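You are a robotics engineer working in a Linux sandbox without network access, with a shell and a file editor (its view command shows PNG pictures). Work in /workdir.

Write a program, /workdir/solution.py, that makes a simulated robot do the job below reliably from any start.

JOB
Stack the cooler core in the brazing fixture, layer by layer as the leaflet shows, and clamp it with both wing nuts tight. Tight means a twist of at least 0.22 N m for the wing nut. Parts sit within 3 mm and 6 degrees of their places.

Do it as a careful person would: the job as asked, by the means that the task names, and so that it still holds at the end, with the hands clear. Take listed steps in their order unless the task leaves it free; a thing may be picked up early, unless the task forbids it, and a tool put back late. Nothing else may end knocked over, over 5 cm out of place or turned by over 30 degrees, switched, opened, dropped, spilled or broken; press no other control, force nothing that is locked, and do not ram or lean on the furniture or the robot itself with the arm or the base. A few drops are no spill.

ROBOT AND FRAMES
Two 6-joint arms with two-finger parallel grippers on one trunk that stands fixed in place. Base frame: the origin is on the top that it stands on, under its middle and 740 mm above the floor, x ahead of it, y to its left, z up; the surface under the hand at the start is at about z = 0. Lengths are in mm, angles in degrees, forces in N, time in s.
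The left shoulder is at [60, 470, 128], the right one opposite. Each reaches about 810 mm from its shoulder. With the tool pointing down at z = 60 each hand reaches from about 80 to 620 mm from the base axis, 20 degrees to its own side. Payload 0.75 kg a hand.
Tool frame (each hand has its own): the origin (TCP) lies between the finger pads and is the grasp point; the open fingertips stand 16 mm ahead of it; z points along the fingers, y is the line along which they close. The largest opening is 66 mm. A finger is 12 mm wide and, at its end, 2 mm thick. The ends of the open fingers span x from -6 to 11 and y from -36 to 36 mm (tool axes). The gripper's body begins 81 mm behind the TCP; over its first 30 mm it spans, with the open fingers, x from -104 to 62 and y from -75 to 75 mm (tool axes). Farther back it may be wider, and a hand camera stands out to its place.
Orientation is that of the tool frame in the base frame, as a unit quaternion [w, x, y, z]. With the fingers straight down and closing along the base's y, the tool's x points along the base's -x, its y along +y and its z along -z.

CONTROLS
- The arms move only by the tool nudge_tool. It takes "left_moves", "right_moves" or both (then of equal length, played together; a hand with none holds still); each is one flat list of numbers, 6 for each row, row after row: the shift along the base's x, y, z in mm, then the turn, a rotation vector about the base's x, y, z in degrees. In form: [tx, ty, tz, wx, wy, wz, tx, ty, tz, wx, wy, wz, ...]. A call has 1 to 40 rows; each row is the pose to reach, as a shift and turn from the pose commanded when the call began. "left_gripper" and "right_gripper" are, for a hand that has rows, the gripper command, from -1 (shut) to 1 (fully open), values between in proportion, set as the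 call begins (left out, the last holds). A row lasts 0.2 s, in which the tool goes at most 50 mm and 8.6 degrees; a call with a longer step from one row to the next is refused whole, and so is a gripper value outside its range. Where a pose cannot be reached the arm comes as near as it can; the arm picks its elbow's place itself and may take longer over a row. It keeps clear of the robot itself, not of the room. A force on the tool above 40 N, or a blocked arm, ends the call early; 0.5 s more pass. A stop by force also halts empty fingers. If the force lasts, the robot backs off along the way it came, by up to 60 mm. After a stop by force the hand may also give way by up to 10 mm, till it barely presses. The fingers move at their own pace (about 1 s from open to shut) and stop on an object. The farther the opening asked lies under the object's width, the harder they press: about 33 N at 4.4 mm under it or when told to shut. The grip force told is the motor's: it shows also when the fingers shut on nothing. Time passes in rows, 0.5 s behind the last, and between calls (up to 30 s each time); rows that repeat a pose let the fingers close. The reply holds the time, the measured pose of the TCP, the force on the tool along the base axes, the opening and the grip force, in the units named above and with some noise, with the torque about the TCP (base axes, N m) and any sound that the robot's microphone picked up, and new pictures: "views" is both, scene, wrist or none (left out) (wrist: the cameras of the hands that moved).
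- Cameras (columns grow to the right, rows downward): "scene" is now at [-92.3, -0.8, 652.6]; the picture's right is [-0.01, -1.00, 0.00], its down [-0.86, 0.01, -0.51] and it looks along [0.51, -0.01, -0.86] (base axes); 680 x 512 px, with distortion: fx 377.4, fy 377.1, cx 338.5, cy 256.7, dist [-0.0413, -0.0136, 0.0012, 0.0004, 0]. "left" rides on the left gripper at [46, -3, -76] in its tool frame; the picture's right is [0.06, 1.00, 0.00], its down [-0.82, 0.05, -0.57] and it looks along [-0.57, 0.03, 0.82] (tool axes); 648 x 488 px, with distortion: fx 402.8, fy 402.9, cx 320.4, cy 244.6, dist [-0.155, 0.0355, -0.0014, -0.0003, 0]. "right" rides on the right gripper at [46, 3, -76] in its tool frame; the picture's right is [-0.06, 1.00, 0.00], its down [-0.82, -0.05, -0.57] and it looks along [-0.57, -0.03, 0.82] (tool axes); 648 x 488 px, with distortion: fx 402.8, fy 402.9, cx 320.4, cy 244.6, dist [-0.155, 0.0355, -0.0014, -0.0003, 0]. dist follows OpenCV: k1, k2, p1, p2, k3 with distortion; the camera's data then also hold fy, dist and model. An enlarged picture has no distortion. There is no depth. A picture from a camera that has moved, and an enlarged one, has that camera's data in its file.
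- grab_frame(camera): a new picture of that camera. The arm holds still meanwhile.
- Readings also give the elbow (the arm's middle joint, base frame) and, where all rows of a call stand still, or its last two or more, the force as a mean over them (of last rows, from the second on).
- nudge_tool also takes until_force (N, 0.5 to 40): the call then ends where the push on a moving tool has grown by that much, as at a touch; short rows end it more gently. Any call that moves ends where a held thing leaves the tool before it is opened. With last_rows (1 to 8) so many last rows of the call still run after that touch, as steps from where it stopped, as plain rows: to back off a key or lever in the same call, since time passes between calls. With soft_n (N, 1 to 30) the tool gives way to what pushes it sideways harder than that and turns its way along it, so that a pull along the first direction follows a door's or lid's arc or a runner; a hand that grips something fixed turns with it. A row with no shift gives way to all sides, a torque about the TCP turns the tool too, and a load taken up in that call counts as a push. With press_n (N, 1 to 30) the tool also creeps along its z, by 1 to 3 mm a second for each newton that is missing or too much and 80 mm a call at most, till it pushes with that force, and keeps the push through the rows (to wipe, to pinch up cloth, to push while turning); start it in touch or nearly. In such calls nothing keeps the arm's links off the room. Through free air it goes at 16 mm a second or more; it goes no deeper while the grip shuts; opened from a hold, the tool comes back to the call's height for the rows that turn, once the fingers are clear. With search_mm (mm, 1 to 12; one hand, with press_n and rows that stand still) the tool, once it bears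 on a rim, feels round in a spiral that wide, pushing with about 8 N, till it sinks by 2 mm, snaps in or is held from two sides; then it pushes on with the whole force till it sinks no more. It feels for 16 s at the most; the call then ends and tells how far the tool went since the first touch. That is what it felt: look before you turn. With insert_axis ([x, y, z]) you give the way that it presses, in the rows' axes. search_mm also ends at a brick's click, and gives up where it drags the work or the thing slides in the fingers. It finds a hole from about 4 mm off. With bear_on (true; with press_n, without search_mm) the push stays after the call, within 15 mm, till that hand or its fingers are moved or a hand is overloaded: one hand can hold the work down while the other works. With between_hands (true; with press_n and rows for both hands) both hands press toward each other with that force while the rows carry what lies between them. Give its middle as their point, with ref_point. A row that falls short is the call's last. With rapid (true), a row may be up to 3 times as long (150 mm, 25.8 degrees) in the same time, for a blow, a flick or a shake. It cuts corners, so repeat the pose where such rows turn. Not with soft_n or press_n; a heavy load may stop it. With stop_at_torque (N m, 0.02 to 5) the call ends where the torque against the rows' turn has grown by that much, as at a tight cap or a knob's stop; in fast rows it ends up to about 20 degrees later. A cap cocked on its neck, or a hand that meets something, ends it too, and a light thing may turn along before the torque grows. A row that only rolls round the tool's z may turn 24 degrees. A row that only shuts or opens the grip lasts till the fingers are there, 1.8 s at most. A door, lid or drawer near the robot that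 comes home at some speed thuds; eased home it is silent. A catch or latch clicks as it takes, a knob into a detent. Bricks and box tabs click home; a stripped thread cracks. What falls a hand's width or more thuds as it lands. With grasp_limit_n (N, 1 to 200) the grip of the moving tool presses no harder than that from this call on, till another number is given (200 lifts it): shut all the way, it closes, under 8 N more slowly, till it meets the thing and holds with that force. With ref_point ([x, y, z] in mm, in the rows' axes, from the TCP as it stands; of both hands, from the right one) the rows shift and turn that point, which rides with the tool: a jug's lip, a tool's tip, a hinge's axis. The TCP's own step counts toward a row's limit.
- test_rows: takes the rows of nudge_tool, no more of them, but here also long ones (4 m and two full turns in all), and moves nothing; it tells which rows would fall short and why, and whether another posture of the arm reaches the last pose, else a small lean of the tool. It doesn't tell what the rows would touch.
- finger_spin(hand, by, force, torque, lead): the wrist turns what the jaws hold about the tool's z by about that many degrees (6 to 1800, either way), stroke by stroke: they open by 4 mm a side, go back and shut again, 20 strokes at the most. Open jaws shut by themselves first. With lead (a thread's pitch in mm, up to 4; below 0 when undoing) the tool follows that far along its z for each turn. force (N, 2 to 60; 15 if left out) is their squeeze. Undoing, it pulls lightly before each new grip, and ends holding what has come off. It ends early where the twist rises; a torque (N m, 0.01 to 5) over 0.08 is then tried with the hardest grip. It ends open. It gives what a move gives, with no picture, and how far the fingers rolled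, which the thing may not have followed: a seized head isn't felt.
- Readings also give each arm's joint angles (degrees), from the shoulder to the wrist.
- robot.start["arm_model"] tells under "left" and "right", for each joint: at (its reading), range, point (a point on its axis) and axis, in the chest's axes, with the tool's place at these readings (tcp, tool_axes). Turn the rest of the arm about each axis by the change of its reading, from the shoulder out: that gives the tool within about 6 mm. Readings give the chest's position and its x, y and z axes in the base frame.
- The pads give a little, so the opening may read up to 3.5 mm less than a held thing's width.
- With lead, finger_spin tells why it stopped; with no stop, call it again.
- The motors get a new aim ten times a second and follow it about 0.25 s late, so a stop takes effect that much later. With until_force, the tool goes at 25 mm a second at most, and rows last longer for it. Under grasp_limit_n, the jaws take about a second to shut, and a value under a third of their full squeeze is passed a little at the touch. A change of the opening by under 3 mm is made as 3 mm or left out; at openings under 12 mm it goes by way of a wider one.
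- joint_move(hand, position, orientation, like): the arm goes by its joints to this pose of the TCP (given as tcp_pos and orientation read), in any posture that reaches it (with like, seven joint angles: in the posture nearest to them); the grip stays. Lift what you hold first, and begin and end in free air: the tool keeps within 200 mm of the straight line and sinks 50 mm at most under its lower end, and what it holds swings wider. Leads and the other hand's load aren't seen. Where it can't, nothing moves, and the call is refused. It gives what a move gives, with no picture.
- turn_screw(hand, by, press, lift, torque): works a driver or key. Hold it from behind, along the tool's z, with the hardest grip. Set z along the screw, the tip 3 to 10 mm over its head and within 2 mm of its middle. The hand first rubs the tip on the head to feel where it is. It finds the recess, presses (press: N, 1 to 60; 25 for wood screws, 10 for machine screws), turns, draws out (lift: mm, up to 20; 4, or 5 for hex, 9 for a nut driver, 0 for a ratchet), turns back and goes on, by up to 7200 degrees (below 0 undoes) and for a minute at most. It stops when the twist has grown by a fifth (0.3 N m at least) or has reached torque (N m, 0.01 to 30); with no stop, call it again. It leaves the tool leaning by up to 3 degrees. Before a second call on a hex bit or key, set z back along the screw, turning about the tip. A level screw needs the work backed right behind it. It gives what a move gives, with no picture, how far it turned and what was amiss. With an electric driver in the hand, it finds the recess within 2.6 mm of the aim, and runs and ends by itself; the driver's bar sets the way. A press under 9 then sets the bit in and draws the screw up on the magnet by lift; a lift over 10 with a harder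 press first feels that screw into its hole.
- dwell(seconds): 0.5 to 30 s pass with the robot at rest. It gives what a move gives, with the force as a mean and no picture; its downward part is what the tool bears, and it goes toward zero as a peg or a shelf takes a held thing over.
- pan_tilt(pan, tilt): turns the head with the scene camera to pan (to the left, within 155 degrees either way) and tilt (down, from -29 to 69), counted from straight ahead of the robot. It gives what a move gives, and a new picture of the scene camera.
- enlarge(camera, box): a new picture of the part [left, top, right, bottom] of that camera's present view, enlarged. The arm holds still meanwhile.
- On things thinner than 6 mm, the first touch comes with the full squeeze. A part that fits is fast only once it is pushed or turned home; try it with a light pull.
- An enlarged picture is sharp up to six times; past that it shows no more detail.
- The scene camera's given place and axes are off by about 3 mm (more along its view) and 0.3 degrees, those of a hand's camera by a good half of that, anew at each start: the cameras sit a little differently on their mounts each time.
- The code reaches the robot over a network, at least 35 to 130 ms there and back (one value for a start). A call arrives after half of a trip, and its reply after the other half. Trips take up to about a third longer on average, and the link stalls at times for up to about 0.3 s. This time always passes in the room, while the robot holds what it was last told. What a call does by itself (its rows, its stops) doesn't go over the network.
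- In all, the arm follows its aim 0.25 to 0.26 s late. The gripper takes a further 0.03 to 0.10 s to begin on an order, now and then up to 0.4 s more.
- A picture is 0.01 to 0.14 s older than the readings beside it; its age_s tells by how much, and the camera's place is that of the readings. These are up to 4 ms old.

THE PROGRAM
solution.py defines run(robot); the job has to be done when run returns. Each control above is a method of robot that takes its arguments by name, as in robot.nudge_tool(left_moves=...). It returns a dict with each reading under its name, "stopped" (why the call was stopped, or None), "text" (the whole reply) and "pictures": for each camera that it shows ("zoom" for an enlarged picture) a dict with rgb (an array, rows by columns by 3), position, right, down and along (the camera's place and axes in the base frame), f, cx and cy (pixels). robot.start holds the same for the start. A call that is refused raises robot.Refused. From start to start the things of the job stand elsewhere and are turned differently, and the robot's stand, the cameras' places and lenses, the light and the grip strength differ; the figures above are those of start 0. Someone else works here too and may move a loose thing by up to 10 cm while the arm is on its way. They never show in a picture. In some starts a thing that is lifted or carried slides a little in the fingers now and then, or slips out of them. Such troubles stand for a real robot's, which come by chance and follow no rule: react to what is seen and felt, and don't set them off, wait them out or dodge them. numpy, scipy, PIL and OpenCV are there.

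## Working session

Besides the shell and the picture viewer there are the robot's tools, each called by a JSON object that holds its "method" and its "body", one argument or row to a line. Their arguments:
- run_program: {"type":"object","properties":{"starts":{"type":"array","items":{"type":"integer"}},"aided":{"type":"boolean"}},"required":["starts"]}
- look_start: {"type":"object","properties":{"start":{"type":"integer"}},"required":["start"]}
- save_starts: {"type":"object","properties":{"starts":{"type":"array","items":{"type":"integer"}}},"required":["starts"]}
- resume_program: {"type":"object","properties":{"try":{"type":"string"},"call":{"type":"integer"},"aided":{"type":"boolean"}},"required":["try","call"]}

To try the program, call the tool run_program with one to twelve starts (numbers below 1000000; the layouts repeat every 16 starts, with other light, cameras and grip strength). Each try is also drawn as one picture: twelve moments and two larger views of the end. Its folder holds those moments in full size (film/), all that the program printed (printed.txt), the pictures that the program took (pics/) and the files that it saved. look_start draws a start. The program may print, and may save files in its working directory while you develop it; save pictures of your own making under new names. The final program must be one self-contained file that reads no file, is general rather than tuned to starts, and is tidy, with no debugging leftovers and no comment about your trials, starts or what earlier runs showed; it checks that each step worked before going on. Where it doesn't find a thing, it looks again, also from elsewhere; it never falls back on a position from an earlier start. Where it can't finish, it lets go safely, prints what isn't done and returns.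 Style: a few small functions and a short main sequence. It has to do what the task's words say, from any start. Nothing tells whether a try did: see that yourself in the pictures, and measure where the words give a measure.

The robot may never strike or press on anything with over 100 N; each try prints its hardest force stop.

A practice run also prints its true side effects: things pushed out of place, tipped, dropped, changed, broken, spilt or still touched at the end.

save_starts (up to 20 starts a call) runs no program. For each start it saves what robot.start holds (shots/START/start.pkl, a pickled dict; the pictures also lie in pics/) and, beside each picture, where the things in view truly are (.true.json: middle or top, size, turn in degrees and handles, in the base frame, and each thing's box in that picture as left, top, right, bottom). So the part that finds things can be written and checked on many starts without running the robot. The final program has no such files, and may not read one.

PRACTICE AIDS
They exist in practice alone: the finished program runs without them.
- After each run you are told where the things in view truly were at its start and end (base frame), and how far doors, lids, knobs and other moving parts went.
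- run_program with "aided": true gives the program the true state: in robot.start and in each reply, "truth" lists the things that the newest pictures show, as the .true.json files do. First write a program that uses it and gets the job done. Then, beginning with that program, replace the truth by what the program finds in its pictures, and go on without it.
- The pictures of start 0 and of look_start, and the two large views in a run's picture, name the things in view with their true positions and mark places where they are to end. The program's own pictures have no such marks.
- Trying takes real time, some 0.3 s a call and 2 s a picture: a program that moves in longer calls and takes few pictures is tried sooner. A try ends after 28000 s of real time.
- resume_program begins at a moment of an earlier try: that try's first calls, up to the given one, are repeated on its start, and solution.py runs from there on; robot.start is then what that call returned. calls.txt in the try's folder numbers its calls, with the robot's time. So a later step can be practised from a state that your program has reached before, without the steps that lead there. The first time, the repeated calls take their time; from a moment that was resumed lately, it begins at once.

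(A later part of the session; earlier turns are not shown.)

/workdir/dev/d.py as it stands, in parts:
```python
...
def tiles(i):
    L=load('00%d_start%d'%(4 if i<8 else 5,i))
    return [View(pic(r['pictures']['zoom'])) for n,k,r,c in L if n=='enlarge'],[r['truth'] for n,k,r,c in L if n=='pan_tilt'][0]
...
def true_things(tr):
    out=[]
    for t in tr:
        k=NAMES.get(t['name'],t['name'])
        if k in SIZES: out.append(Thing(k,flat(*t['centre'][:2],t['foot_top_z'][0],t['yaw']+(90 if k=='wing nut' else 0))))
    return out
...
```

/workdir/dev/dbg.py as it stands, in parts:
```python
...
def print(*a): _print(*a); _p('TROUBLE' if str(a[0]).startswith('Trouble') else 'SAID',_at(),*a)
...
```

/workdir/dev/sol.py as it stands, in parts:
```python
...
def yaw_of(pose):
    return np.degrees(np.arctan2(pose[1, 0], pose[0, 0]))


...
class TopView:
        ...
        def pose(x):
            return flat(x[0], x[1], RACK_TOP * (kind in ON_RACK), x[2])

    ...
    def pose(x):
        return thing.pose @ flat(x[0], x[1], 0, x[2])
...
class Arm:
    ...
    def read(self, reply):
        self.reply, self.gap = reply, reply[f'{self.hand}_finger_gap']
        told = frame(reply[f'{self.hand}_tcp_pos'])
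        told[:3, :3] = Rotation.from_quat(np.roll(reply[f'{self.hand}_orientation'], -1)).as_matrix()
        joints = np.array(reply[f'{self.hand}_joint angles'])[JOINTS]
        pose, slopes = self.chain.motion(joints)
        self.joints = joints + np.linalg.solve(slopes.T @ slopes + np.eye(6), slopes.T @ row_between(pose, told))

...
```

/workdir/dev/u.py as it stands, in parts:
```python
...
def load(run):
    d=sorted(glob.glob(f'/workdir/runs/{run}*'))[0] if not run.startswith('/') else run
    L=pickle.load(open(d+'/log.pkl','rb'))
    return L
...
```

```bash
cd /workdir; cat src/80_nuts* src/90_main*; cat dev/dbg.py dev/drops.py dev/x9.py dev/x8.py dev/build.py dev/ed.py
```

```text
# ---------------------------------------------------------------- the wing nuts

THREAD_TOP, TIGHT = 81.0, 0.36  # mm, N m
STROKE_END, STROKE, WING_LEAD = 150, 215, 45  # a finger's edge meets a wing this far past the middle between the two
CLEAR_GAP, DRIVING_GAP = 54, 19.5


def start_nut(bench, x):
    """Lets a wing nut down over a stud's plain tip and turns it into the thread."""
    arm, entry = fetch(bench, 'wing nut', bench.fixture.pose @ flat(x, 0, THREAD_TOP, 90), 20)
    if arm.need(entry @ inverse(arm.grip))[SPIN] * arm.chain.sense > 12:
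        entry = entry @ HALF_TURN
    line_up(bench, arm, raised(entry, STUD_TOP + 5 - THREAD_TOP))
    lower(arm, raised(entry, -2) @ inverse(arm.grip), 3, 4)
    arm.spin_to(min(arm.spin + 180, 165), 15)
    nut = arm.held
    nut.stacked = True
    let_go(bench, arm, 0)
    nut.pose = flat(*entry[:3, 3], yaw_of(nut.pose))


def between_wings(arm, nut, level):
    """The pose, and the wrist's angle, with the fingers midway between a nut's wings and a stroke ahead of them."""
    pose = pointing_down(*nut.pose[:2, 3], level + 5 + TIP[2], yaw_of(nut.pose) + 90)
    first, spin = STROKE_END - STROKE - 20, (arm.chain.solve(pose) - arm.errors[:6])[SPIN] * arm.chain.sense
    start = first + (spin - first) % 180
    return pose @ flat(yaw=start - spin), start


def is_down(arm, nut, level):
    """Looks how a nut's wings stand, and tells whether it is down on the pressure bar."""
    seen, guesses = Thing(nut.kind, nut.pose), [nut.pose @ flat(yaw=yaw) for yaw in range(0, 180, 30)]
    if locate(arm.picture(), seen, spread(1, 1, 3, 0.3, 0.3, 10), guesses=guesses) is None:
        raise Trouble('a wing nut does not show on its stud')
    nut.pose = flat(*nut.pose[:2, 3], seen.pose[2, 3], yaw_of(seen.pose))
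    return seen.pose[2, 3] < level + 4.5


def drive_wings(arm, nut, level, snug):
    """Pushes the wings round with the fingers' edges, in small steps once the nut is snug. Tells if it got tight."""
    tight, twists = False, [0]
    for _ in range(18):
        pose, start = between_wings(arm, nut, level)
        arm.spin_to(start, 22, **arm.jaws(CLEAR_GAP))
        arm.trim(pose, 1.6, push=0)
        snug = snug or arm.spin_to(STROKE_END, 14, stop_at_torque=0.12, **arm.jaws(DRIVING_GAP))
        while snug and not tight and arm.spin < STROKE_END + 10:
            stopped = arm.spin_to(arm.spin + 8, 2, stop_at_torque=0.25, **arm.jaws(DRIVING_GAP))
            twists.append(arm.reply[f'{arm.hand}_torque'][2])
            tight = 'torque' in (stopped or '') or np.mean(twists[-2:]) > TIGHT
        nut.pose = flat(*nut.pose[:3, 3], yaw_of(arm.pose) + 90 + WING_LEAD)
        if tight:
            break
    arm.spin_to(arm.spin - WING_LEAD, 10, **arm.jaws(CLEAR_GAP))
    return tight


def tighten_nut(bench, x, level):
    """Screws a stud's nut down till it is tight, and sees that it then sits on the pressure bar."""
    stud = apply(bench.fixture.pose, (x, 0, level))
    nut = min((t for t in bench.stack() if t.kind == 'wing nut'), key=lambda t: np.linalg.norm(t.pose[:3, 3] - stud))
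    arm = min(bench.arms, key=lambda arm: arm.stretch(nut.pose @ DOWN))
    pose, _ = between_wings(arm, nut, level)
    approach(bench, arm, raised(pose, LOOK_HEIGHT))
    lower(arm, raised(pose, LOOK_HEIGHT), 25, 6, **arm.jaws(CLEAR_GAP))
    lower(arm, pose)
    if not drive_wings(arm, nut, level, snug=is_down(arm, nut, level)):
        raise Trouble('a wing nut does not get tight')
    if not is_down(arm, nut, level):
        raise Trouble('a wing nut is stuck above the pressure bar')
    rise(bench, arm, STUD_TOP + 40)


# ---------------------------------------------------------------- the job

TRIES = 6


def withdraw(bench):
    """Draws both hands back and lays down what one still holds."""
    for arm in bench.arms:
        if arm.held is None and 3 < arm.gap < FULL_GAP - 4:
            arm.set_gap(arm.gap + 11)
        if arm.pose[2, 3] < TRAVEL_HEIGHT - 10 or arm.halted:
            rise(bench, arm, STUD_TOP + 25)
        if arm.held:
            put_back(bench, arm)
    for arm in bench.arms:
        arm.park()


def recover(bench):
    """Clears the hands and finds out anew where everything lies."""
    withdraw(bench)
    for thing in bench.things:
        if thing.astray:
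            track_down(bench, thing)
    if bench.fixture:
        bench.survey()
        bench.check_fixture()
        bench.look_around()


def persist(bench, step, *details):
    """Tries a step again and again, with a new look at the table after each failure. Tells whether it worked."""
    for attempt in range(TRIES):
        try:
            if attempt:
                recover(bench)
            step(bench, *details)
            return True
        except (Trouble, bench.robot.Refused) as trouble:
            print(f'Trouble: {trouble}.')
    return False


def job():
    """The steps in their order, each with its name."""
    yield 'find the things', Bench.set_up
    yield 'sort the plates', sort_plates
    level = BASE_TOP
    for number, layer in enumerate(LAYERS, 1):
        for part in layer:
            yield f'lay a {part.kind} in layer {number}', stack_part, part, level
        level += SIZES[part.kind][2]
    for name, x in (('right', STUD_X), ('left', -STUD_X)):
        yield f'put the {name} wing nut on', start_nut, x
        yield f'tighten the {name} wing nut', tighten_nut, x, level
    yield 'check the right wing nut again', tighten_nut, STUD_X, level


def run(robot):
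    bench, steps = Bench(robot), list(job())
    while steps and persist(bench, *steps[0][1:]):
        steps.pop(0)
    persist(bench, withdraw)
    if steps:
        print(f'Giving up. Not done: {"; ".join(step[0] for step in steps)}.')
    else:
        print('The core is stacked and both wing nuts are tight.')
import pickle as _pk, time as _tm, traceback as _tb, sys as _sys
np.set_printoptions(precision=1,suppress=True,linewidth=200)
_Q=[0]; _LOG=[]; _N=[0]; _B=[None]; _OUT=[]
def _p(*a):
    _OUT.append(' '.join(map(str,a)))
    with open('trace.txt','a') as f: f.write(_OUT[-1]+'\n')
def _strip(r):
    r=dict(r)
    if 'pictures' in r: r['pictures']={c:{k:(cv2.imencode('.jpg',v,[1,97,cv2.IMWRITE_JPEG_SAMPLING_FACTOR,cv2.IMWRITE_JPEG_SAMPLING_FACTOR_444])[1] if k=='rgb' else v) for k,v in p.items()} for c,p in r['pictures'].items()}
    return r
class _Rec:
    def __init__(s,robot): s.r=robot; s.start=robot.start; s.Refused=robot.Refused; _LOG.append(('start',{},_strip(robot.start),{}))
    def __getattr__(s,n):
        def f(**k):
            try: r=getattr(s.r,n)(**k)
            except s.Refused as e: _LOG.append((n,k,{'refused':str(e)},{})); _p('REFUSED',n,e); raise
            _LOG.append((n,k,_strip(r),{}))
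            extra=[l for l in r.get('text','').split('\n') if l and 'joints allow' not in l and not l.startswith(('stops so far','time','left_','right_','chest','head pan','pictures','Pictures')) and n not in('enlarge','grab_frame','pan_tilt','test_rows')]
            if r.get('stopped') or extra: _p('  @%d'%(len(_LOG)-1),n,'stopped:',r.get('stopped'),'|'.join(extra)[:300])
            return r
        return f
def _draw(view,scene,x,spacing=6):
    im=view.image.copy(); im=np.clip(255*(im/255)**.7,0,255); im[view.open==0]*=(1,.8,.8); im=im.astype(np.uint8)
    p,n,_,o=expected_edges(view,scene,x,spacing)
    if len(p):
        e,c=view.nearest_edges(p,n,2)
        for u,ee,cc in zip(p,e,c): cv2.circle(im,tuple(np.round(u*16).astype(int)),11,(0,255,0) if abs(ee)<1.2 and cc>.4 else (255,0,0),-1,cv2.LINE_AA,4)
    return im
_fit0=Fit.__init__
def _fit(self,shots,prior,*a,**k):
    _fit0(self,shots,prior,*a,**k)
    f=_sys._getframe(1); who=f.f_code.co_name
    if who=='<listcomp>': f=f.f_back; who=f.f_code.co_name
    if who=='fitted' and a and a[0] is None and self.quality()<=_Q[0]+.02: return
    _Q[0]=self.quality()
    if who in('sharpen','level') or (who=='fitted' and f.f_back.f_locals.get('guesses') and self.quality()<.6): return
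    if who=='fitted': f=f.f_back; who=f.f_back.f_code.co_name+('/head' if shots[0][0].size[0]>660 else '/hand')+' '+f.f_locals['thing'].kind
    _N[0]+=1
    _p('  fit %d @%d %s q %.2f/%d s %.2f x'%(_N[0],len(_LOG)-1,who,self.quality(),len(self.owner),self.support([0,1])),self.x)
    cv2.imwrite('fit%03d.jpg'%_N[0],np.hstack([cv2.resize(_draw(v,s,self.x),(648,488)) for v,s in shots])[:,:,::-1],[1,85])
Fit.__init__=_fit
def _traced(owner,name,before=None,after=None):
    fn=globals()[name] if owner is None else getattr(owner,name)
    def g(*a,**k):
        if before: before(*a,**k)
        r=fn(*a,**k)
        if after: after(r,*a,**k)
        return r
    if owner is None: globals()[name]=g
    else: setattr(owner,name,g)
def _at(): return '@%d t%.0f'%(len(_LOG)-1,[l[2]['time'] for l in _LOG if 'time' in l[2]][-1])
def _pack(v): return dict(v.__dict__,image=cv2.imencode('.png',np.clip(v.image+.5,0,255).astype(np.uint8))[1])
def _unpack(d):
    v=View.__new__(View); v.__dict__.update(d); v.image=cv2.imdecode(d['image'],1).astype(np.float32); return v
def _save(b,tag):
    D=dict(things=[dict(t.__dict__) for t in b.things],arms=[{k:(b.things.index(v) if k=='held' and v is not None else v.__dict__ if k=='hold' and v is not None else v) for k,v in a.__dict__.items() if k not in('robot','chain','reply')} for a in b.arms],
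      rest={k:v for k,v in b.__dict__.items() if k not in('things','arms','head','fixture','unknown','room','robot','before')},before=[_pack(v) for v in getattr(b,'before',None) or []],unknown=b.unknown.astype(np.uint8),room=np.minimum(b.room,255).astype(np.uint8),corr=b.head.correction,whole={k:v for k,v in b.head.whole.__dict__.items() if k not in('image','open')},start=_LOG[0][2])
    import zlib; open('state_%s_%d.z'%(tag,len(_LOG)-1),'wb').write(zlib.compress(_pk.dumps(D),1))
def _restore(robot,D):
    from types import SimpleNamespace as NS
    b=Bench.__new__(Bench); b.__dict__.update(D['rest']); b.robot=robot; b.things=[]
    for d in D['things']: t=Thing(d['kind'],d['pose']); t.__dict__.update(d); b.things.append(t)
    b.fixture=[t for t in b.things if t.kind=='fixture'][0]; b.unknown=D['unknown'].astype(np.float32); b.room=D['room'].astype(np.float32); b.arms=[]; b.before=[_unpack(d) for d in D['before']]
    for d in D['arms']:
        a=Arm.__new__(Arm); a.__dict__.update(d); a.robot=robot; a.chain=Chain(D['start']['arm_model'][a.hand],D['start']['chest position']); a.held=None if a.held is None else b.things[a.held]; a.hold=a.hold and NS(**a.hold); b.arms.append(a)
    b.head=Head.__new__(Head); b.head.robot=robot; b.head.correction=D['corr']; b.head.whole=View.__new__(View); b.head.whole.__dict__.update(D['whole']); _B[0]=b
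    return b
def _tip(arm,goal): return row_between(goal@frame(TIP),arm.pose@frame(TIP))
_traced(Bench,'survey',lambda b,*a:_B.__setitem__(0,b),lambda r,b,*a:_p('survey',_at(),'missing',missing(b.things)))
_traced(None,'stack_part',lambda b,p,*a,**k:(_p('==',p.kind,_at()),_save(b,p.kind.replace(' ',''))))
_traced(None,'take',lambda b,p:_p(' take',p.arm.hand,p.thing.kind,p.start[:3,3],'yaw %.0f hold'%yaw_of(p.start),(p.hold.pose@frame(TIP))[:3,3],'lean %.0f'%np.degrees(np.arccos(-p.hold.pose[2,2])),'cost %.1f'%p.cost,'SLIDE'*bool(p.sliding),'to',p.end[:3,3],_at()),lambda r,b,p:_p(' took gap',p.arm.gap,'force',p.arm.reply[p.arm.hand+'_grasp_force'],_at()))
def _ypr(P): return Rotation.from_matrix(P[:3,:3]).as_euler('ZYX',degrees=True)
_traced(None,'hunt',None,lambda r,t,*a:_p('  hunt',t.kind,apply(r,(0,0,t.size[2]/2)),'ypr',_ypr(r),_at()))
_traced(None,'track_down',lambda b,t:_save(b,'hunt'),lambda r,b,t:_p('  tracked',t.kind,apply(t.pose,(0,0,t.size[2]/2)),'ypr',_ypr(t.pose),_at()))
_lf=locate_fin
def locate_fin(view,fin,doubt):
    was=fin.pose; r=_lf(view,fin,doubt); _N[0]+=1
    _p('  fin %d @%d %s/%s %s %s'%(_N[0],len(_LOG)-1,_sys._getframe(2).f_code.co_name,'head' if view.size[0]>660 else 'hand',fin.kind,r),step_between(was,fin.pose))
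    cv2.imwrite('fit%03d.jpg'%_N[0],cv2.resize(_draw(view,lambda x:[(fin.shape,inverse(view.pose)@fin.pose,1)],np.zeros(1)),(648,488))[:,:,::-1],[1,85])
    return r
_traced(None,'look_at',None,lambda r,b,arm,t,h:_p('  top %.1f'%(r.pose[2,3]+r.size[2])))
_traced(None,'lower',None,lambda r,arm,goal,*a,**k:_p('  lower z%.0f'%(goal@frame(TIP))[2,3],_tip(arm,goal),'@%d'%(len(_LOG)-1)))
_traced(Arm,'trim',None,lambda r,arm,goal,*a,**k:_p('  trim z%.0f'%(goal@frame(TIP))[2,3],_tip(arm,goal),'@%d'%(len(_LOG)-1)))
_print=print
def print(*a): _print(*a); _p('TROUBLE' if str(a[0]).startswith('Trouble') else 'SAID',_at(),*a)
_traced(None,'recover',lambda b:_save(b,'trouble'))
_traced(None,'start_nut',lambda b,*a,**k:(_p('== nut',_at()),_save(b,'nut')))
_traced(None,'tighten_nut',lambda b,*a,**k:(_p('== tighten',_at()),_save(b,'tighten')))
_traced(None,'is_down',None,lambda r,arm,nut,l:_p('  nut z %.1f'%nut.pose[2,3]))
def _st(r,arm,spin,pace,**k):
    if pace<20: _p('  spin %.0f/%.0f Tz %.2f gap %.1f'%(arm.spin,spin,arm.reply[arm.hand+'_torque'][2],arm.gap),arm.pose[:3,3],'@%d'%(len(_LOG)-1))
_traced(Arm,'spin_to',None,_st)
def _wrap(fn):
    def run(robot):
        t=_tm.time()
        try: fn(_Rec(robot))
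        except Exception: _p(_tb.format_exc()); _print(_tb.format_exc()[-600:])
        finally:
            _pk.dump(_LOG,open('log.pkl','wb')); _print('calls',len(_LOG),'real %.0f s'%(_tm.time()-t))
            if _B[0] is not None: _save(_B[0],'end')
    return run
def _load(f):
    import zlib,glob
    return _pk.loads(zlib.decompress(open(glob.glob('/workdir/runs/'+f)[0],'rb').read()))
import random as _rd
_DROP=dict(armed=False,at=0,done=set(),p=1.0,step=None,kinds=None)
def _now(): return [l[2]['time'] for l in _LOG if 'time' in l[2]][-1]
def _arm_drop(r,b,p):
    if p.sliding or _DROP['step'] in _DROP['done'] or (_DROP['kinds'] and p.thing.kind not in _DROP['kinds']): return
    _DROP['done'].add(_DROP['step'])
    if _rd.random()<_DROP['p']: _DROP.update(armed=True,at=_now()+_rd.uniform(1,_DROP.get('span',20)))
_traced(None,'take',None,_arm_drop)
_traced(None,'persist',lambda *a:_DROP.update(step=object(),armed=False))
_send0=Arm.send
def _send(arm,aims,**o):
    if _DROP['armed'] and arm.held and len(aims)>2 and _now()+.2*len(aims)>_DROP['at']:
        k=max(int((_DROP['at']-_now())/.2),0); _DROP['armed']=False
        if k>1: _send0(arm,aims[:k],**o)
        t=arm.held; _p('INJECT drop',t.kind,(arm.pose@arm.grip)[:3,3],_at()); arm.held=None
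        _send0(arm,aims[k:k+4],**arm.jaws(arm.gap+9)); t.astray=True; t.pose=arm.pose@arm.grip
        raise Trouble('the %s was dropped for practice'%t.kind)
    return _send0(arm,aims,**o)
Arm.send=_send
def _truth(b,t):
    for l in _LOG[::-1]:
        if l[0]=='grab_frame' and l[1]['camera']=='scene' and 'truth' in l[2]:
            for u in l[2]['truth']:
                if u['name'].split()[0]==t.kind.split()[0] and np.linalg.norm(np.array(u['centre'][:2])-t.pose[:2,3])<200: _p('  truth',u['centre'],'yaw',u['yaw'],'tilt',u['tilt'],u['foot_top_z'])
            return
_td=track_down
def track_down(b,t):
    try: _td(b,t)
    finally: _truth(b,t)
TRIES=4
run=_wrap(run)
def _exp(robot):
    bench=_restore(robot,_load('016_start7/state_end_*.z'))
    for a in bench.arms: a.read(robot.start)
    for step in list(job())[-5:]: persist(bench,*step[1:])
    for arm in bench.arms: arm.park()
run=_wrap(_exp)
import glob,sys
src=''.join(open(f).read() for f in sorted(glob.glob('/workdir/src/*.py')))
open('/workdir/dev/sol.py','w').write(src)
if len(sys.argv)>1:
    extra=''.join('\n\n'+open('/workdir/dev/'+n+'.py').read() for n in sys.argv[1:] if n!='final')
    open('/workdir/solution.py','w').write(src.rstrip()+'\n'+extra)
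print(src.count('\n'),'lines')
def sub(fn,a,b):
    import glob
    fn=glob.glob('/workdir/src/%s*.py'%fn)[0] if not fn.endswith('.py') else fn
    s=open(fn).read(); assert s.count(a)==1,(fn,a,s.count(a)); open(fn,'w').write(s.replace(a,b))
```

```bash
cd /workdir; ls runs | tail -20; for s in 67 69 76 66 79 78; do echo "#### $s"; grep -E "spin|== nut|== tighten|nut z|TROUBLE" runs/032_start$s/trace.txt | awk '/== nut/{f=1} f' | cut -c1-90 | tail -42 | awk '{printf "%s | ", ($1=="spin")? $2" "$4 : $0} END{print ""}'; done
```

```text
028_start33
028_start34
028_start35
028_start36
028_start37
029_start100
029_start101
029_start102
029_start103
030_start48
030_start53
031_start53
032_start66
032_start67
032_start69
032_start70
032_start74
032_start76
032_start78
032_start79
#### 67
  nut z 81.6 | 149/150 0.11 | 150/150 0.04 | 150/150 0.03 | 150/150 0.10 | 150/150 0.06 | 149/150 0.04 | 150/150 0.04 | 150/150 0.04 | 149/150 0.04 | 149/150 0.07 | 149/150 -0.02 | 17/150 -0.01 | 24/25 0.19 | 32/32 0.27 | 39/40 0.24 | 48/47 0.23 | 56/56 0.20 | 64/64 0.23 | 71/72 0.26 | 79/79 0.24 | 87/87 0.35 | 95/95 0.34 | 103/103 0.31 | 111/111 0.38 | 119/119 0.35 | 76/74 0.03 |   nut z 72.2 | == nut @786 t1608 | 118/118 0.05 | == tighten @831 t1702 | TROUBLE @836 t1712 Trouble: a wing nut does not show on its stud. | == tighten @850 t1727 | TROUBLE @855 t1740 Trouble: a wing nut does not show on its stud. | == tighten @869 t1754 | TROUBLE @874 t1767 Trouble: a wing nut does not show on its stud. | == tighten @887 t1781 | TROUBLE @892 t1794 Trouble: a wing nut does not show on its stud. | == tighten @905 t1807 | TROUBLE @910 t1820 Trouble: a wing nut does not show on its stud. | == tighten @923 t1833 | TROUBLE @928 t1846 Trouble: a wing nut does not show on its stud. | 
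#### 69
149/150 0.07 | 150/150 0.02 | 150/150 0.04 | 10/150 -0.01 | 16/18 0.06 | 24/24 0.23 | 32/32 0.33 | 39/40 0.42 | -4/-6 0.03 |   nut z 76.4 | == nut @664 t1393 | 67/67 0.01 | == tighten @692 t1446 |   nut z 82.2 | 150/150 0.03 | 150/150 0.05 | 149/150 0.03 | 149/150 0.05 | 149/150 0.02 | 149/150 0.04 | 150/150 0.07 | 150/150 0.00 | 150/150 0.01 | 150/150 0.03 | 149/150 0.08 | 59/150 0.03 | 66/67 0.22 | 74/74 0.35 | 81/82 0.42 | 38/36 0.04 |   nut z 76.5 | == tighten @743 t1611 |   nut z 75.6 | -2/-1 0.03 | 6/6 0.07 | 14/14 0.00 | 22/22 0.05 | 30/30 0.04 | 37/38 0.23 | 42/45 0.13 | -2/-3 -0.04 |   nut z 75.4 | 
#### 76
149/150 0.06 | 149/150 0.07 | 19/150 0.02 | 25/27 0.22 | 33/33 0.25 | 41/41 0.33 | 48/49 0.45 | 6/3 -0.06 |   nut z 76.9 | == nut @806 t1693 | 124/124 0.06 | == tighten @849 t1788 |   nut z 82.6 | 149/150 0.10 | 150/150 0.06 | 150/150 0.08 | 150/150 0.08 | 149/150 0.06 | 149/150 0.05 | 150/150 0.07 | 149/150 0.07 | 150/150 0.06 | 150/150 0.00 | 150/150 0.05 | 69/150 -0.01 | 76/77 0.01 | 83/84 0.22 | 90/91 0.38 | 98/98 0.45 | 56/53 -0.02 |   nut z 76.4 | == tighten @898 t1940 |   nut z 76.7 | 8/8 0.01 | 16/16 -0.02 | 24/24 0.00 | 32/32 0.04 | 40/40 0.04 | 47/48 0.31 | 53/55 0.19 | 8/8 -0.02 |   nut z 76.6 | 
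#### 66
150/150 0.09 | 25/150 0.02 | 32/33 0.05 | 40/40 0.17 | 47/48 0.33 | 54/55 0.37 | 62/62 0.44 | 20/17 -0.04 |   nut z 75.8 | == nut @689 t1422 | 67/67 0.08 | == tighten @719 t1482 |   nut z 81.9 | 149/150 0.03 | 150/150 0.02 | 150/150 0.03 | 149/150 0.08 | 150/150 0.04 | 149/150 0.11 | 149/150 0.08 | 149/150 0.05 | 149/150 0.07 | 150/150 0.07 | 149/150 0.05 | 114/150 0.00 | 120/122 0.16 | 128/128 0.27 | 136/136 0.34 | 143/144 0.42 | 100/98 -0.03 |   nut z 75.4 | == tighten @770 t1651 |   nut z 75.1 | 22/23 0.00 | 30/30 0.01 | 38/38 0.07 | 46/46 0.05 | 54/54 0.04 | 61/62 0.27 | 68/69 0.52 | 26/23 -0.06 |   nut z 75.3 | 
#### 79
150/150 0.10 | 15/150 -0.01 | 22/23 0.20 | 29/30 0.23 | 37/37 0.32 | 45/45 0.40 | 52/53 0.55 | 10/7 -0.05 |   nut z 76.1 | == nut @713 t1464 | 119/119 0.08 | == tighten @758 t1565 |   nut z 82.9 | 150/150 0.06 | 149/150 0.07 | 150/150 0.03 | 149/150 0.09 | 150/150 0.06 | 150/150 0.03 | 149/150 0.07 | 150/150 0.07 | 150/150 0.04 | 150/150 0.10 | 150/150 0.06 | 55/150 0.10 | 62/63 0.19 | 70/70 0.20 | 78/78 0.28 | 85/86 0.37 | 93/93 0.43 | 50/48 0.02 |   nut z 77.0 | == tighten @814 t1725 |   nut z 75.5 | 12/13 0.04 | 20/20 0.02 | 28/28 0.01 | 36/36 0.04 | 44/44 0.01 | 50/52 0.17 | 6/5 -0.02 |   nut z 75.4 | 
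#### 78
149/150 0.01 | 150/150 0.07 | 150/150 0.09 | 13/150 -0.02 | 21/21 0.04 | 28/29 0.27 | 35/36 0.32 | 43/43 0.41 | 0/-2 -0.01 |   nut z 76.2 | == nut @881 t1918 | 117/118 0.06 | == tighten @941 t2051 |   nut z 81.5 | 150/150 0.05 | 149/150 0.03 | 149/150 0.03 | 150/150 0.04 | 149/150 0.08 | 150/150 0.06 | 149/150 0.07 | 149/150 0.09 | 150/150 0.10 | 149/150 0.07 | 149/150 0.09 | 64/150 0.00 | 70/72 0.21 | 78/78 0.24 | 86/86 0.35 | 93/94 0.44 | 50/48 -0.01 |   nut z 76.0 | == tighten @998 t2221 |   nut z 75.1 | 4/4 0.02 | 12/12 -0.01 | 20/20 0.02 | 28/28 0.00 | 36/36 0.01 | 42/44 0.15 | -2/-3 -0.04 |   nut z 75.1 | 
```

```bash
cd /workdir; grep -vE "^  (lower|trim|fit)" runs/032_start70/trace.txt | cut -c1-170 | tail -32; ls runs/032_start70 | grep -v fit; cat dev/t9.py; cat dev/m.py
```

```text
  fin 67 @447 check_aim/head narrow fin True [-0.6 -0.  -0.   0.   0.   0. ]
  fin 68 @458 stack_part/head narrow fin True [-0.6 -0.3  0.   0.   0.   0. ]
== long bar @458 t710
 take left long bar [551.  180.9   0. ] yaw 85 hold [0.  0.  4.5] lean 0 cost 0.1  to [239.4  72.1  32.4] @467 t737
  top 10.0
 took gap 8.8 force 26.0 @476 t756
== thin sheet @507 t814
 take right thin sheet [ 426.4 -201.1   12. ] yaw 88 hold [ 0.   0.  -2.6] lean 5 cost 0.3  to [260.6  72.1  45.4] @507 t814
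  top 12.8
 took gap 53.4 force 10.2 @515 t829
== short bar @550 t892
 take left short bar [459.5  41.1   0. ] yaw -177 hold [0.  0.  1.9] lean 5 cost 0.4  to [260.7  -2.4  43.9] @550 t892
  top 10.1
 took gap 52.8 force 26.0 @559 t912
== wide fin @586 t961
TROUBLE @876 t961 Trouble: no arm can bring the wide fin to its place.
survey @882 t961 missing []
== wide fin @883 t961
TROUBLE @883 t961 Trouble: no arm can bring the wide fin to its place.
survey @889 t961 missing []
== wide fin @890 t961
TROUBLE @890 t961 Trouble: no arm can bring the wide fin to its place.
survey @896 t961 missing []
== wide fin @897 t961
TROUBLE @897 t961 Trouble: no arm can bring the wide fin to its place.
survey @903 t961 missing []
== wide fin @904 t961
TROUBLE @904 t961 Trouble: no arm can bring the wide fin to its place.
survey @910 t961 missing []
== wide fin @911 t961
TROUBLE @911 t961 Trouble: no arm can bring the wide fin to its place.
SAID @911 t961 Giving up. Not done: lay a wide fin in layer 6; lay a short bar in layer 6; lay a thick plate in layer 7; lay a graphite block in layer 8; lay a pressure b
calls.txt
film
film.png
log.pkl
pics
printed.txt
solution.py
state_end_911.z
state_hunt_344.z
state_longbar_396.z
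state_longbar_458.z
state_narrowfin_430.z
state_shortbar_121.z
state_shortbar_295.z
state_shortbar_550.z
state_thickplate_79.z
state_thinsheet_327.z
state_thinsheet_362.z
state_thinsheet_507.z
state_trouble_337.z
state_trouble_876.z
state_trouble_883.z
state_trouble_890.z
state_trouble_897.z
state_trouble_904.z
state_widefin_156.z
state_widefin_586.z
state_widefin_883.z
state_widefin_890.z
state_widefin_897.z
state_widefin_904.z
state_widefin_911.z
trace.txt
from d import *
import sol,os
def bench_of(i):
    L=load('00%d_start%d'%(4 if i<8 else 5,i)); b=Bench.__new__(Bench); b.arms=[Arm(Fake(L),h) for h in('left','right')]
    fn='/workdir/dev/cache%d.pkl'%i
    if not os.path.exists(fn):
        V,tr=tiles(i); top=TopView(V); th=take_stock(top,[]); pickle.dump(([(t.kind,t.pose) for t in th],top.tallest_unknown().astype(np.uint8)),open(fn,'wb'))
    th,u=pickle.load(open(fn,'rb')); b.things=[Thing(*t) for t in th]; b.unknown=grown(u.astype(np.float32),2)
    pl=sorted([t for t in b.things if t.kind in ON_RACK],key=lambda t:t.pose[0,3])
    for t,k in zip(pl,(0,1,1,0)): t.kind=ON_RACK[k]
    b.room=cv2.distanceTransform((np.maximum(b.unknown,b.heights())<100).astype(np.uint8),cv2.DIST_L2,5)
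    b.fixture=[t for t in b.things if t.kind=='fixture'][0]
    return b
if __name__=='__main__':
  for i in map(int,sys.argv[1:]):
    b=bench_of(i); out=[]; t0=time.time()
    def take(bench,plan):
        arm,thing,hold=plan.arm,plan.thing,plan.hold; thing.pose=plan.start
        arm.held=thing; h=hold.pose@frame(TIP); lean=np.degrees(np.arccos(-h[2,2]))
        e=b.effort(arm,hold,thing.pose,30,b.heights(thing),0); out.append('X' if hold.width!=thing.size[1] else 'ROLL' if abs(h[2,1])>.01 else '')
        out.append('%s%s:%s%s%s'%(thing.kind[0],thing.kind.split()[-1][0],arm.hand[0].upper(),'' if abs(lean)+abs(h[0,3])<.1 or thing.kind=='wing nut' and abs(lean)<.1 else '(%.0f°,%.0f)'%(lean,h[0,3]),'' if e<1.5 else '[%.1f@%d,%d]'%(e,*thing.pose[:2,3]))); arm.hold=hold
    def set_down(bench,arm,spot,sliding=False): out.append('%s%d,%d->%d,%d'%('SLIDE' if sliding else '',*arm.held.pose[:2,3],*spot[:2,3])); arm.held.pose=spot
    sol.take=take; sol.set_down=set_down; sol.rise=lambda *a:None
    if b.fixture.pose[0,1]<0: b.fixture.pose=b.fixture.pose@HALF_TURN
    level=12
    steps=[]
    for layer in LAYERS:
        for kind,_,way in layer: steps.append((kind,way[0],level))
        level+=SIZES[kind][2]
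    steps+=[('wing nut',(s*STUD_X,0,0),level) for s in(1,-1)]
    for kind,(x,y,_),level in steps:
        try:
            arm,end=fetch(b,kind,b.fixture.pose@flat(x,y,level+4-min(GRIPS[kind][0],0)),STUD_TOP+1-level); arm.held.stacked=True; arm.held.pose=b.fixture.pose@flat(x,y,level)
            e=b.effort(arm,arm.hold,end,STUD_TOP+1-level,b.heights(arm.held),0)
            if e>1.5: out[-1]+='{%.1f}'%e
        except Trouble as t: out.append('!!'+str(t))
    print(i,b.fixture.pose[:2,3].round(),missing(b.things),'%.0fs'%(time.time()-t0),' '.join(o for o in out if len(o)>4 and '(5°,0)' not in o or o in ('X','ROLL') or '[' in o or '{' in o),flush=True)
import sys,glob
from u import *
d=sorted(glob.glob('/workdir/runs/%s*'%sys.argv[1]))[0]
ims=[]
for a in sys.argv[2:]:
    if a[0]=='p':
        f=glob.glob(d+'/pics/%03d_*.png'%int(a[1:]))[0]; im=cv2.imread(f); ims.append(cv2.resize(np.clip(255*(im/255)**.7,0,255).astype(np.uint8),(648,488)))
    else: ims.append(cv2.imread(d+'/fit%03d.jpg'%int(a)))
mont(ims,min(len(ims),2 if len(ims)<5 else 3),rgb=False,scale=1 if len(ims)<5 else .75)
```

```bash
cd /workdir/dev; cat d.py; python3 build.py; cat > e30.py <<'E'
from d import *
import collections,re
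L=pickle.load(open('/workdir/runs/032_start70/log.pkl','rb'))
c=collections.Counter()
for i in range(587,877):
    n,k,r,_=L[i]
    if n=='test_rows': c[re.sub(r'[-\d.]+','#',r['text'])[:260]]+=1
for k,v in c.most_common(6): print(v,k)
print(L[600][2]['text'])
E
python3 e30.py; grep -E "take .* wide fin|cost" ../runs/0*_start{6,70,102,38}/trace.txt 2>/dev/null | grep "wide fin" | cut -c1-190
```

```text
import numpy as np, cv2, pickle, glob, sys, time
from u import load,pic,mont,plot
from sol import *
import sol
def draw(view,scene,x,scale=1,spacing=5,box=None):
    im=view.image.copy(); im[view.open==0]*=(1,.7,.7); im=np.clip(im*min(2.0,max(1,110/im.mean())),0,255).astype(np.uint8)
    im=cv2.resize(im,None,fx=scale,fy=scale,interpolation=cv2.INTER_CUBIC)
    p,n,_,o=expected_edges(view,scene,x,spacing)
    if len(p):
        e,c=view.nearest_edges(p,n,2)
        for u,ee,cc in zip(p,e,c): cv2.circle(im,tuple(np.round(((u+.5)*scale-.5)*16).astype(int)),11,(0,255,0) if abs(ee)<1.2 and cc>.4 else (255,0,0),-1,cv2.LINE_AA,4)
    if box is not None: im=im[int(box[1]*scale):int(box[3]*scale),int(box[0]*scale):int(box[2]*scale)]
    return im
def tiles(i):
    L=load('00%d_start%d'%(4 if i<8 else 5,i))
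    return [View(pic(r['pictures']['zoom'])) for n,k,r,c in L if n=='enlarge'],[r['truth'] for n,k,r,c in L if n=='pan_tilt'][0]
NAMES={'thick side plate':'thick plate','thin parting sheet':'thin sheet'}
def true_things(tr):
    out=[]
    for t in tr:
        k=NAMES.get(t['name'],t['name'])
        if k in SIZES: out.append(Thing(k,flat(*t['centre'][:2],t['foot_top_z'][0],t['yaw']+(90 if k=='wing nut' else 0))))
    return out
class Fake:
    def test_rows(s,**k): return {'text':'body'}
    def __init__(s,L): s.start=dict(L[0][2]); s.start['pictures']={k:pic(v) for k,v in s.start['pictures'].items()}
def trace(L,hand):
    """(index, name, time, aim, joints, reply, kwargs) for each move of a hand"""
    a=Arm(Fake(L),hand); cmd=a.chain.pose(a.joints); out=[]; aim=a.joints
    for i,(n,k,r,_) in enumerate(L):
        if 'refused' in r or hand+'_tcp_pos' not in r: continue
        if n=='joint_move' and k['hand']==hand: cmd=frame(k['position']); cmd[:3,:3]=Rotation.from_quat(np.roll(k['orientation'],-1)).as_matrix()
        elif hand+'_moves' in k:
            row=np.array(k[hand+'_moves'][-6:]); c=frame(turn=row[3:])@cmd; c[:3,3]=cmd[:3,3]+row[:3]; cmd=c
        elif n!='dwell': continue
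        a.read(r); aim=a.chain.solve(cmd,a.joints); out.append((i,n,r['time'],aim,a.joints,r,k))
    return out
1762 lines
211 left hand would fall short: row #, # (row #: the arm would meet the robot's body; short by # mm and # degrees; no clear posture reaches the last pose from here)
74 left hand would fall short: row #, # (row #: the arm would meet the robot's body; short by # mm and # degrees; no clear posture reaches the last pose from here; it does with the tool turned by [#, #, #] degrees about the base axes)
5 left hand would fall short: row # (row #: the arm would meet the robot's body; short by # mm and # degrees; no clear posture reaches the last pose from here; it does with the tool turned by [#, #, #] degrees about the base axes)
left hand would fall short: row 5, 6 (row 5: the arm would meet the robot's body; short by 26.0 mm and 0.0 degrees; no clear posture reaches the last pose from here)
../runs/032_start70/trace.txt: take left wide fin [309.9 339.5   0. ] yaw 102 hold [0.  0.  1.5] lean 0 cost 0.0  to [260.8  77.7  21. ] @266 t316
```

```bash
cd /workdir/dev; cat > e31.py <<'E'
from d import *
import zlib
for f in('state_thickplate_79.z','state_widefin_586.z'):
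    D=pickle.loads(zlib.decompress(open('/workdir/runs/032_start70/'+f,'rb').read()))
    print([(t['kind'],t['pose'][:2,3].round(),round(yaw_of(t['pose']))) for t in D['things'] if t['kind']=='wide fin'])
for i in range(16):
    V,tr=tiles(i)
    near=[(t.kind,t.pose[:2,3].round().tolist(),round(yaw_of(t.pose))) for t in true_things(tr) if min(np.hypot(t.pose[0,3]-60,abs(t.pose[1,3])-470)-40,np.hypot(*t.pose[:2,3]))<160]
    print(i,near)
E
python3 e31.py
```

```text
[('wide fin', array([207., 422.]), 72), ('wide fin', array([310., 340.]), 102)]
[('wide fin', array([207., 422.]), 72), ('wide fin', array([261.,  71.]), -90)]
0 [('wide fin', [119.0, 282.0], -96)]
1 []
2 [('short bar', [78.0, -349.0], -14), ('wide fin', [93.0, 117.0], 9), ('pressure bar', [111.0, -77.0], 91)]
3 [('wide fin', [106.0, 304.0], 134)]
4 [('wide fin', [224.0, 379.0], -101), ('short bar', [119.0, -6.0], -58)]
5 [('short bar', [79.0, -344.0], -161), ('short bar', [106.0, 118.0], 52), ('wide fin', [133.0, 301.0], 18)]
6 [('wide fin', [205.0, 420.0], 72)]
7 []
8 [('wing nut', [224.0, -364.0], -39)]
9 [('wide fin', [66.0, 301.0], -68)]
10 [('short bar', [155.0, -358.0], 15), ('short bar', [122.0, 61.0], -168)]
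11 [('wide fin', [56.0, 289.0], 174), ('wing nut', [193.0, -382.0], -107)]
12 [('short bar', [126.0, 37.0], 29)]
13 [('short bar', [47.0, -151.0], 20), ('wide fin', [150.0, 351.0], 4)]
14 [('wide fin', [197.0, 330.0], -2)]
15 [('wide fin', [128.0, 288.0], 70)]
```

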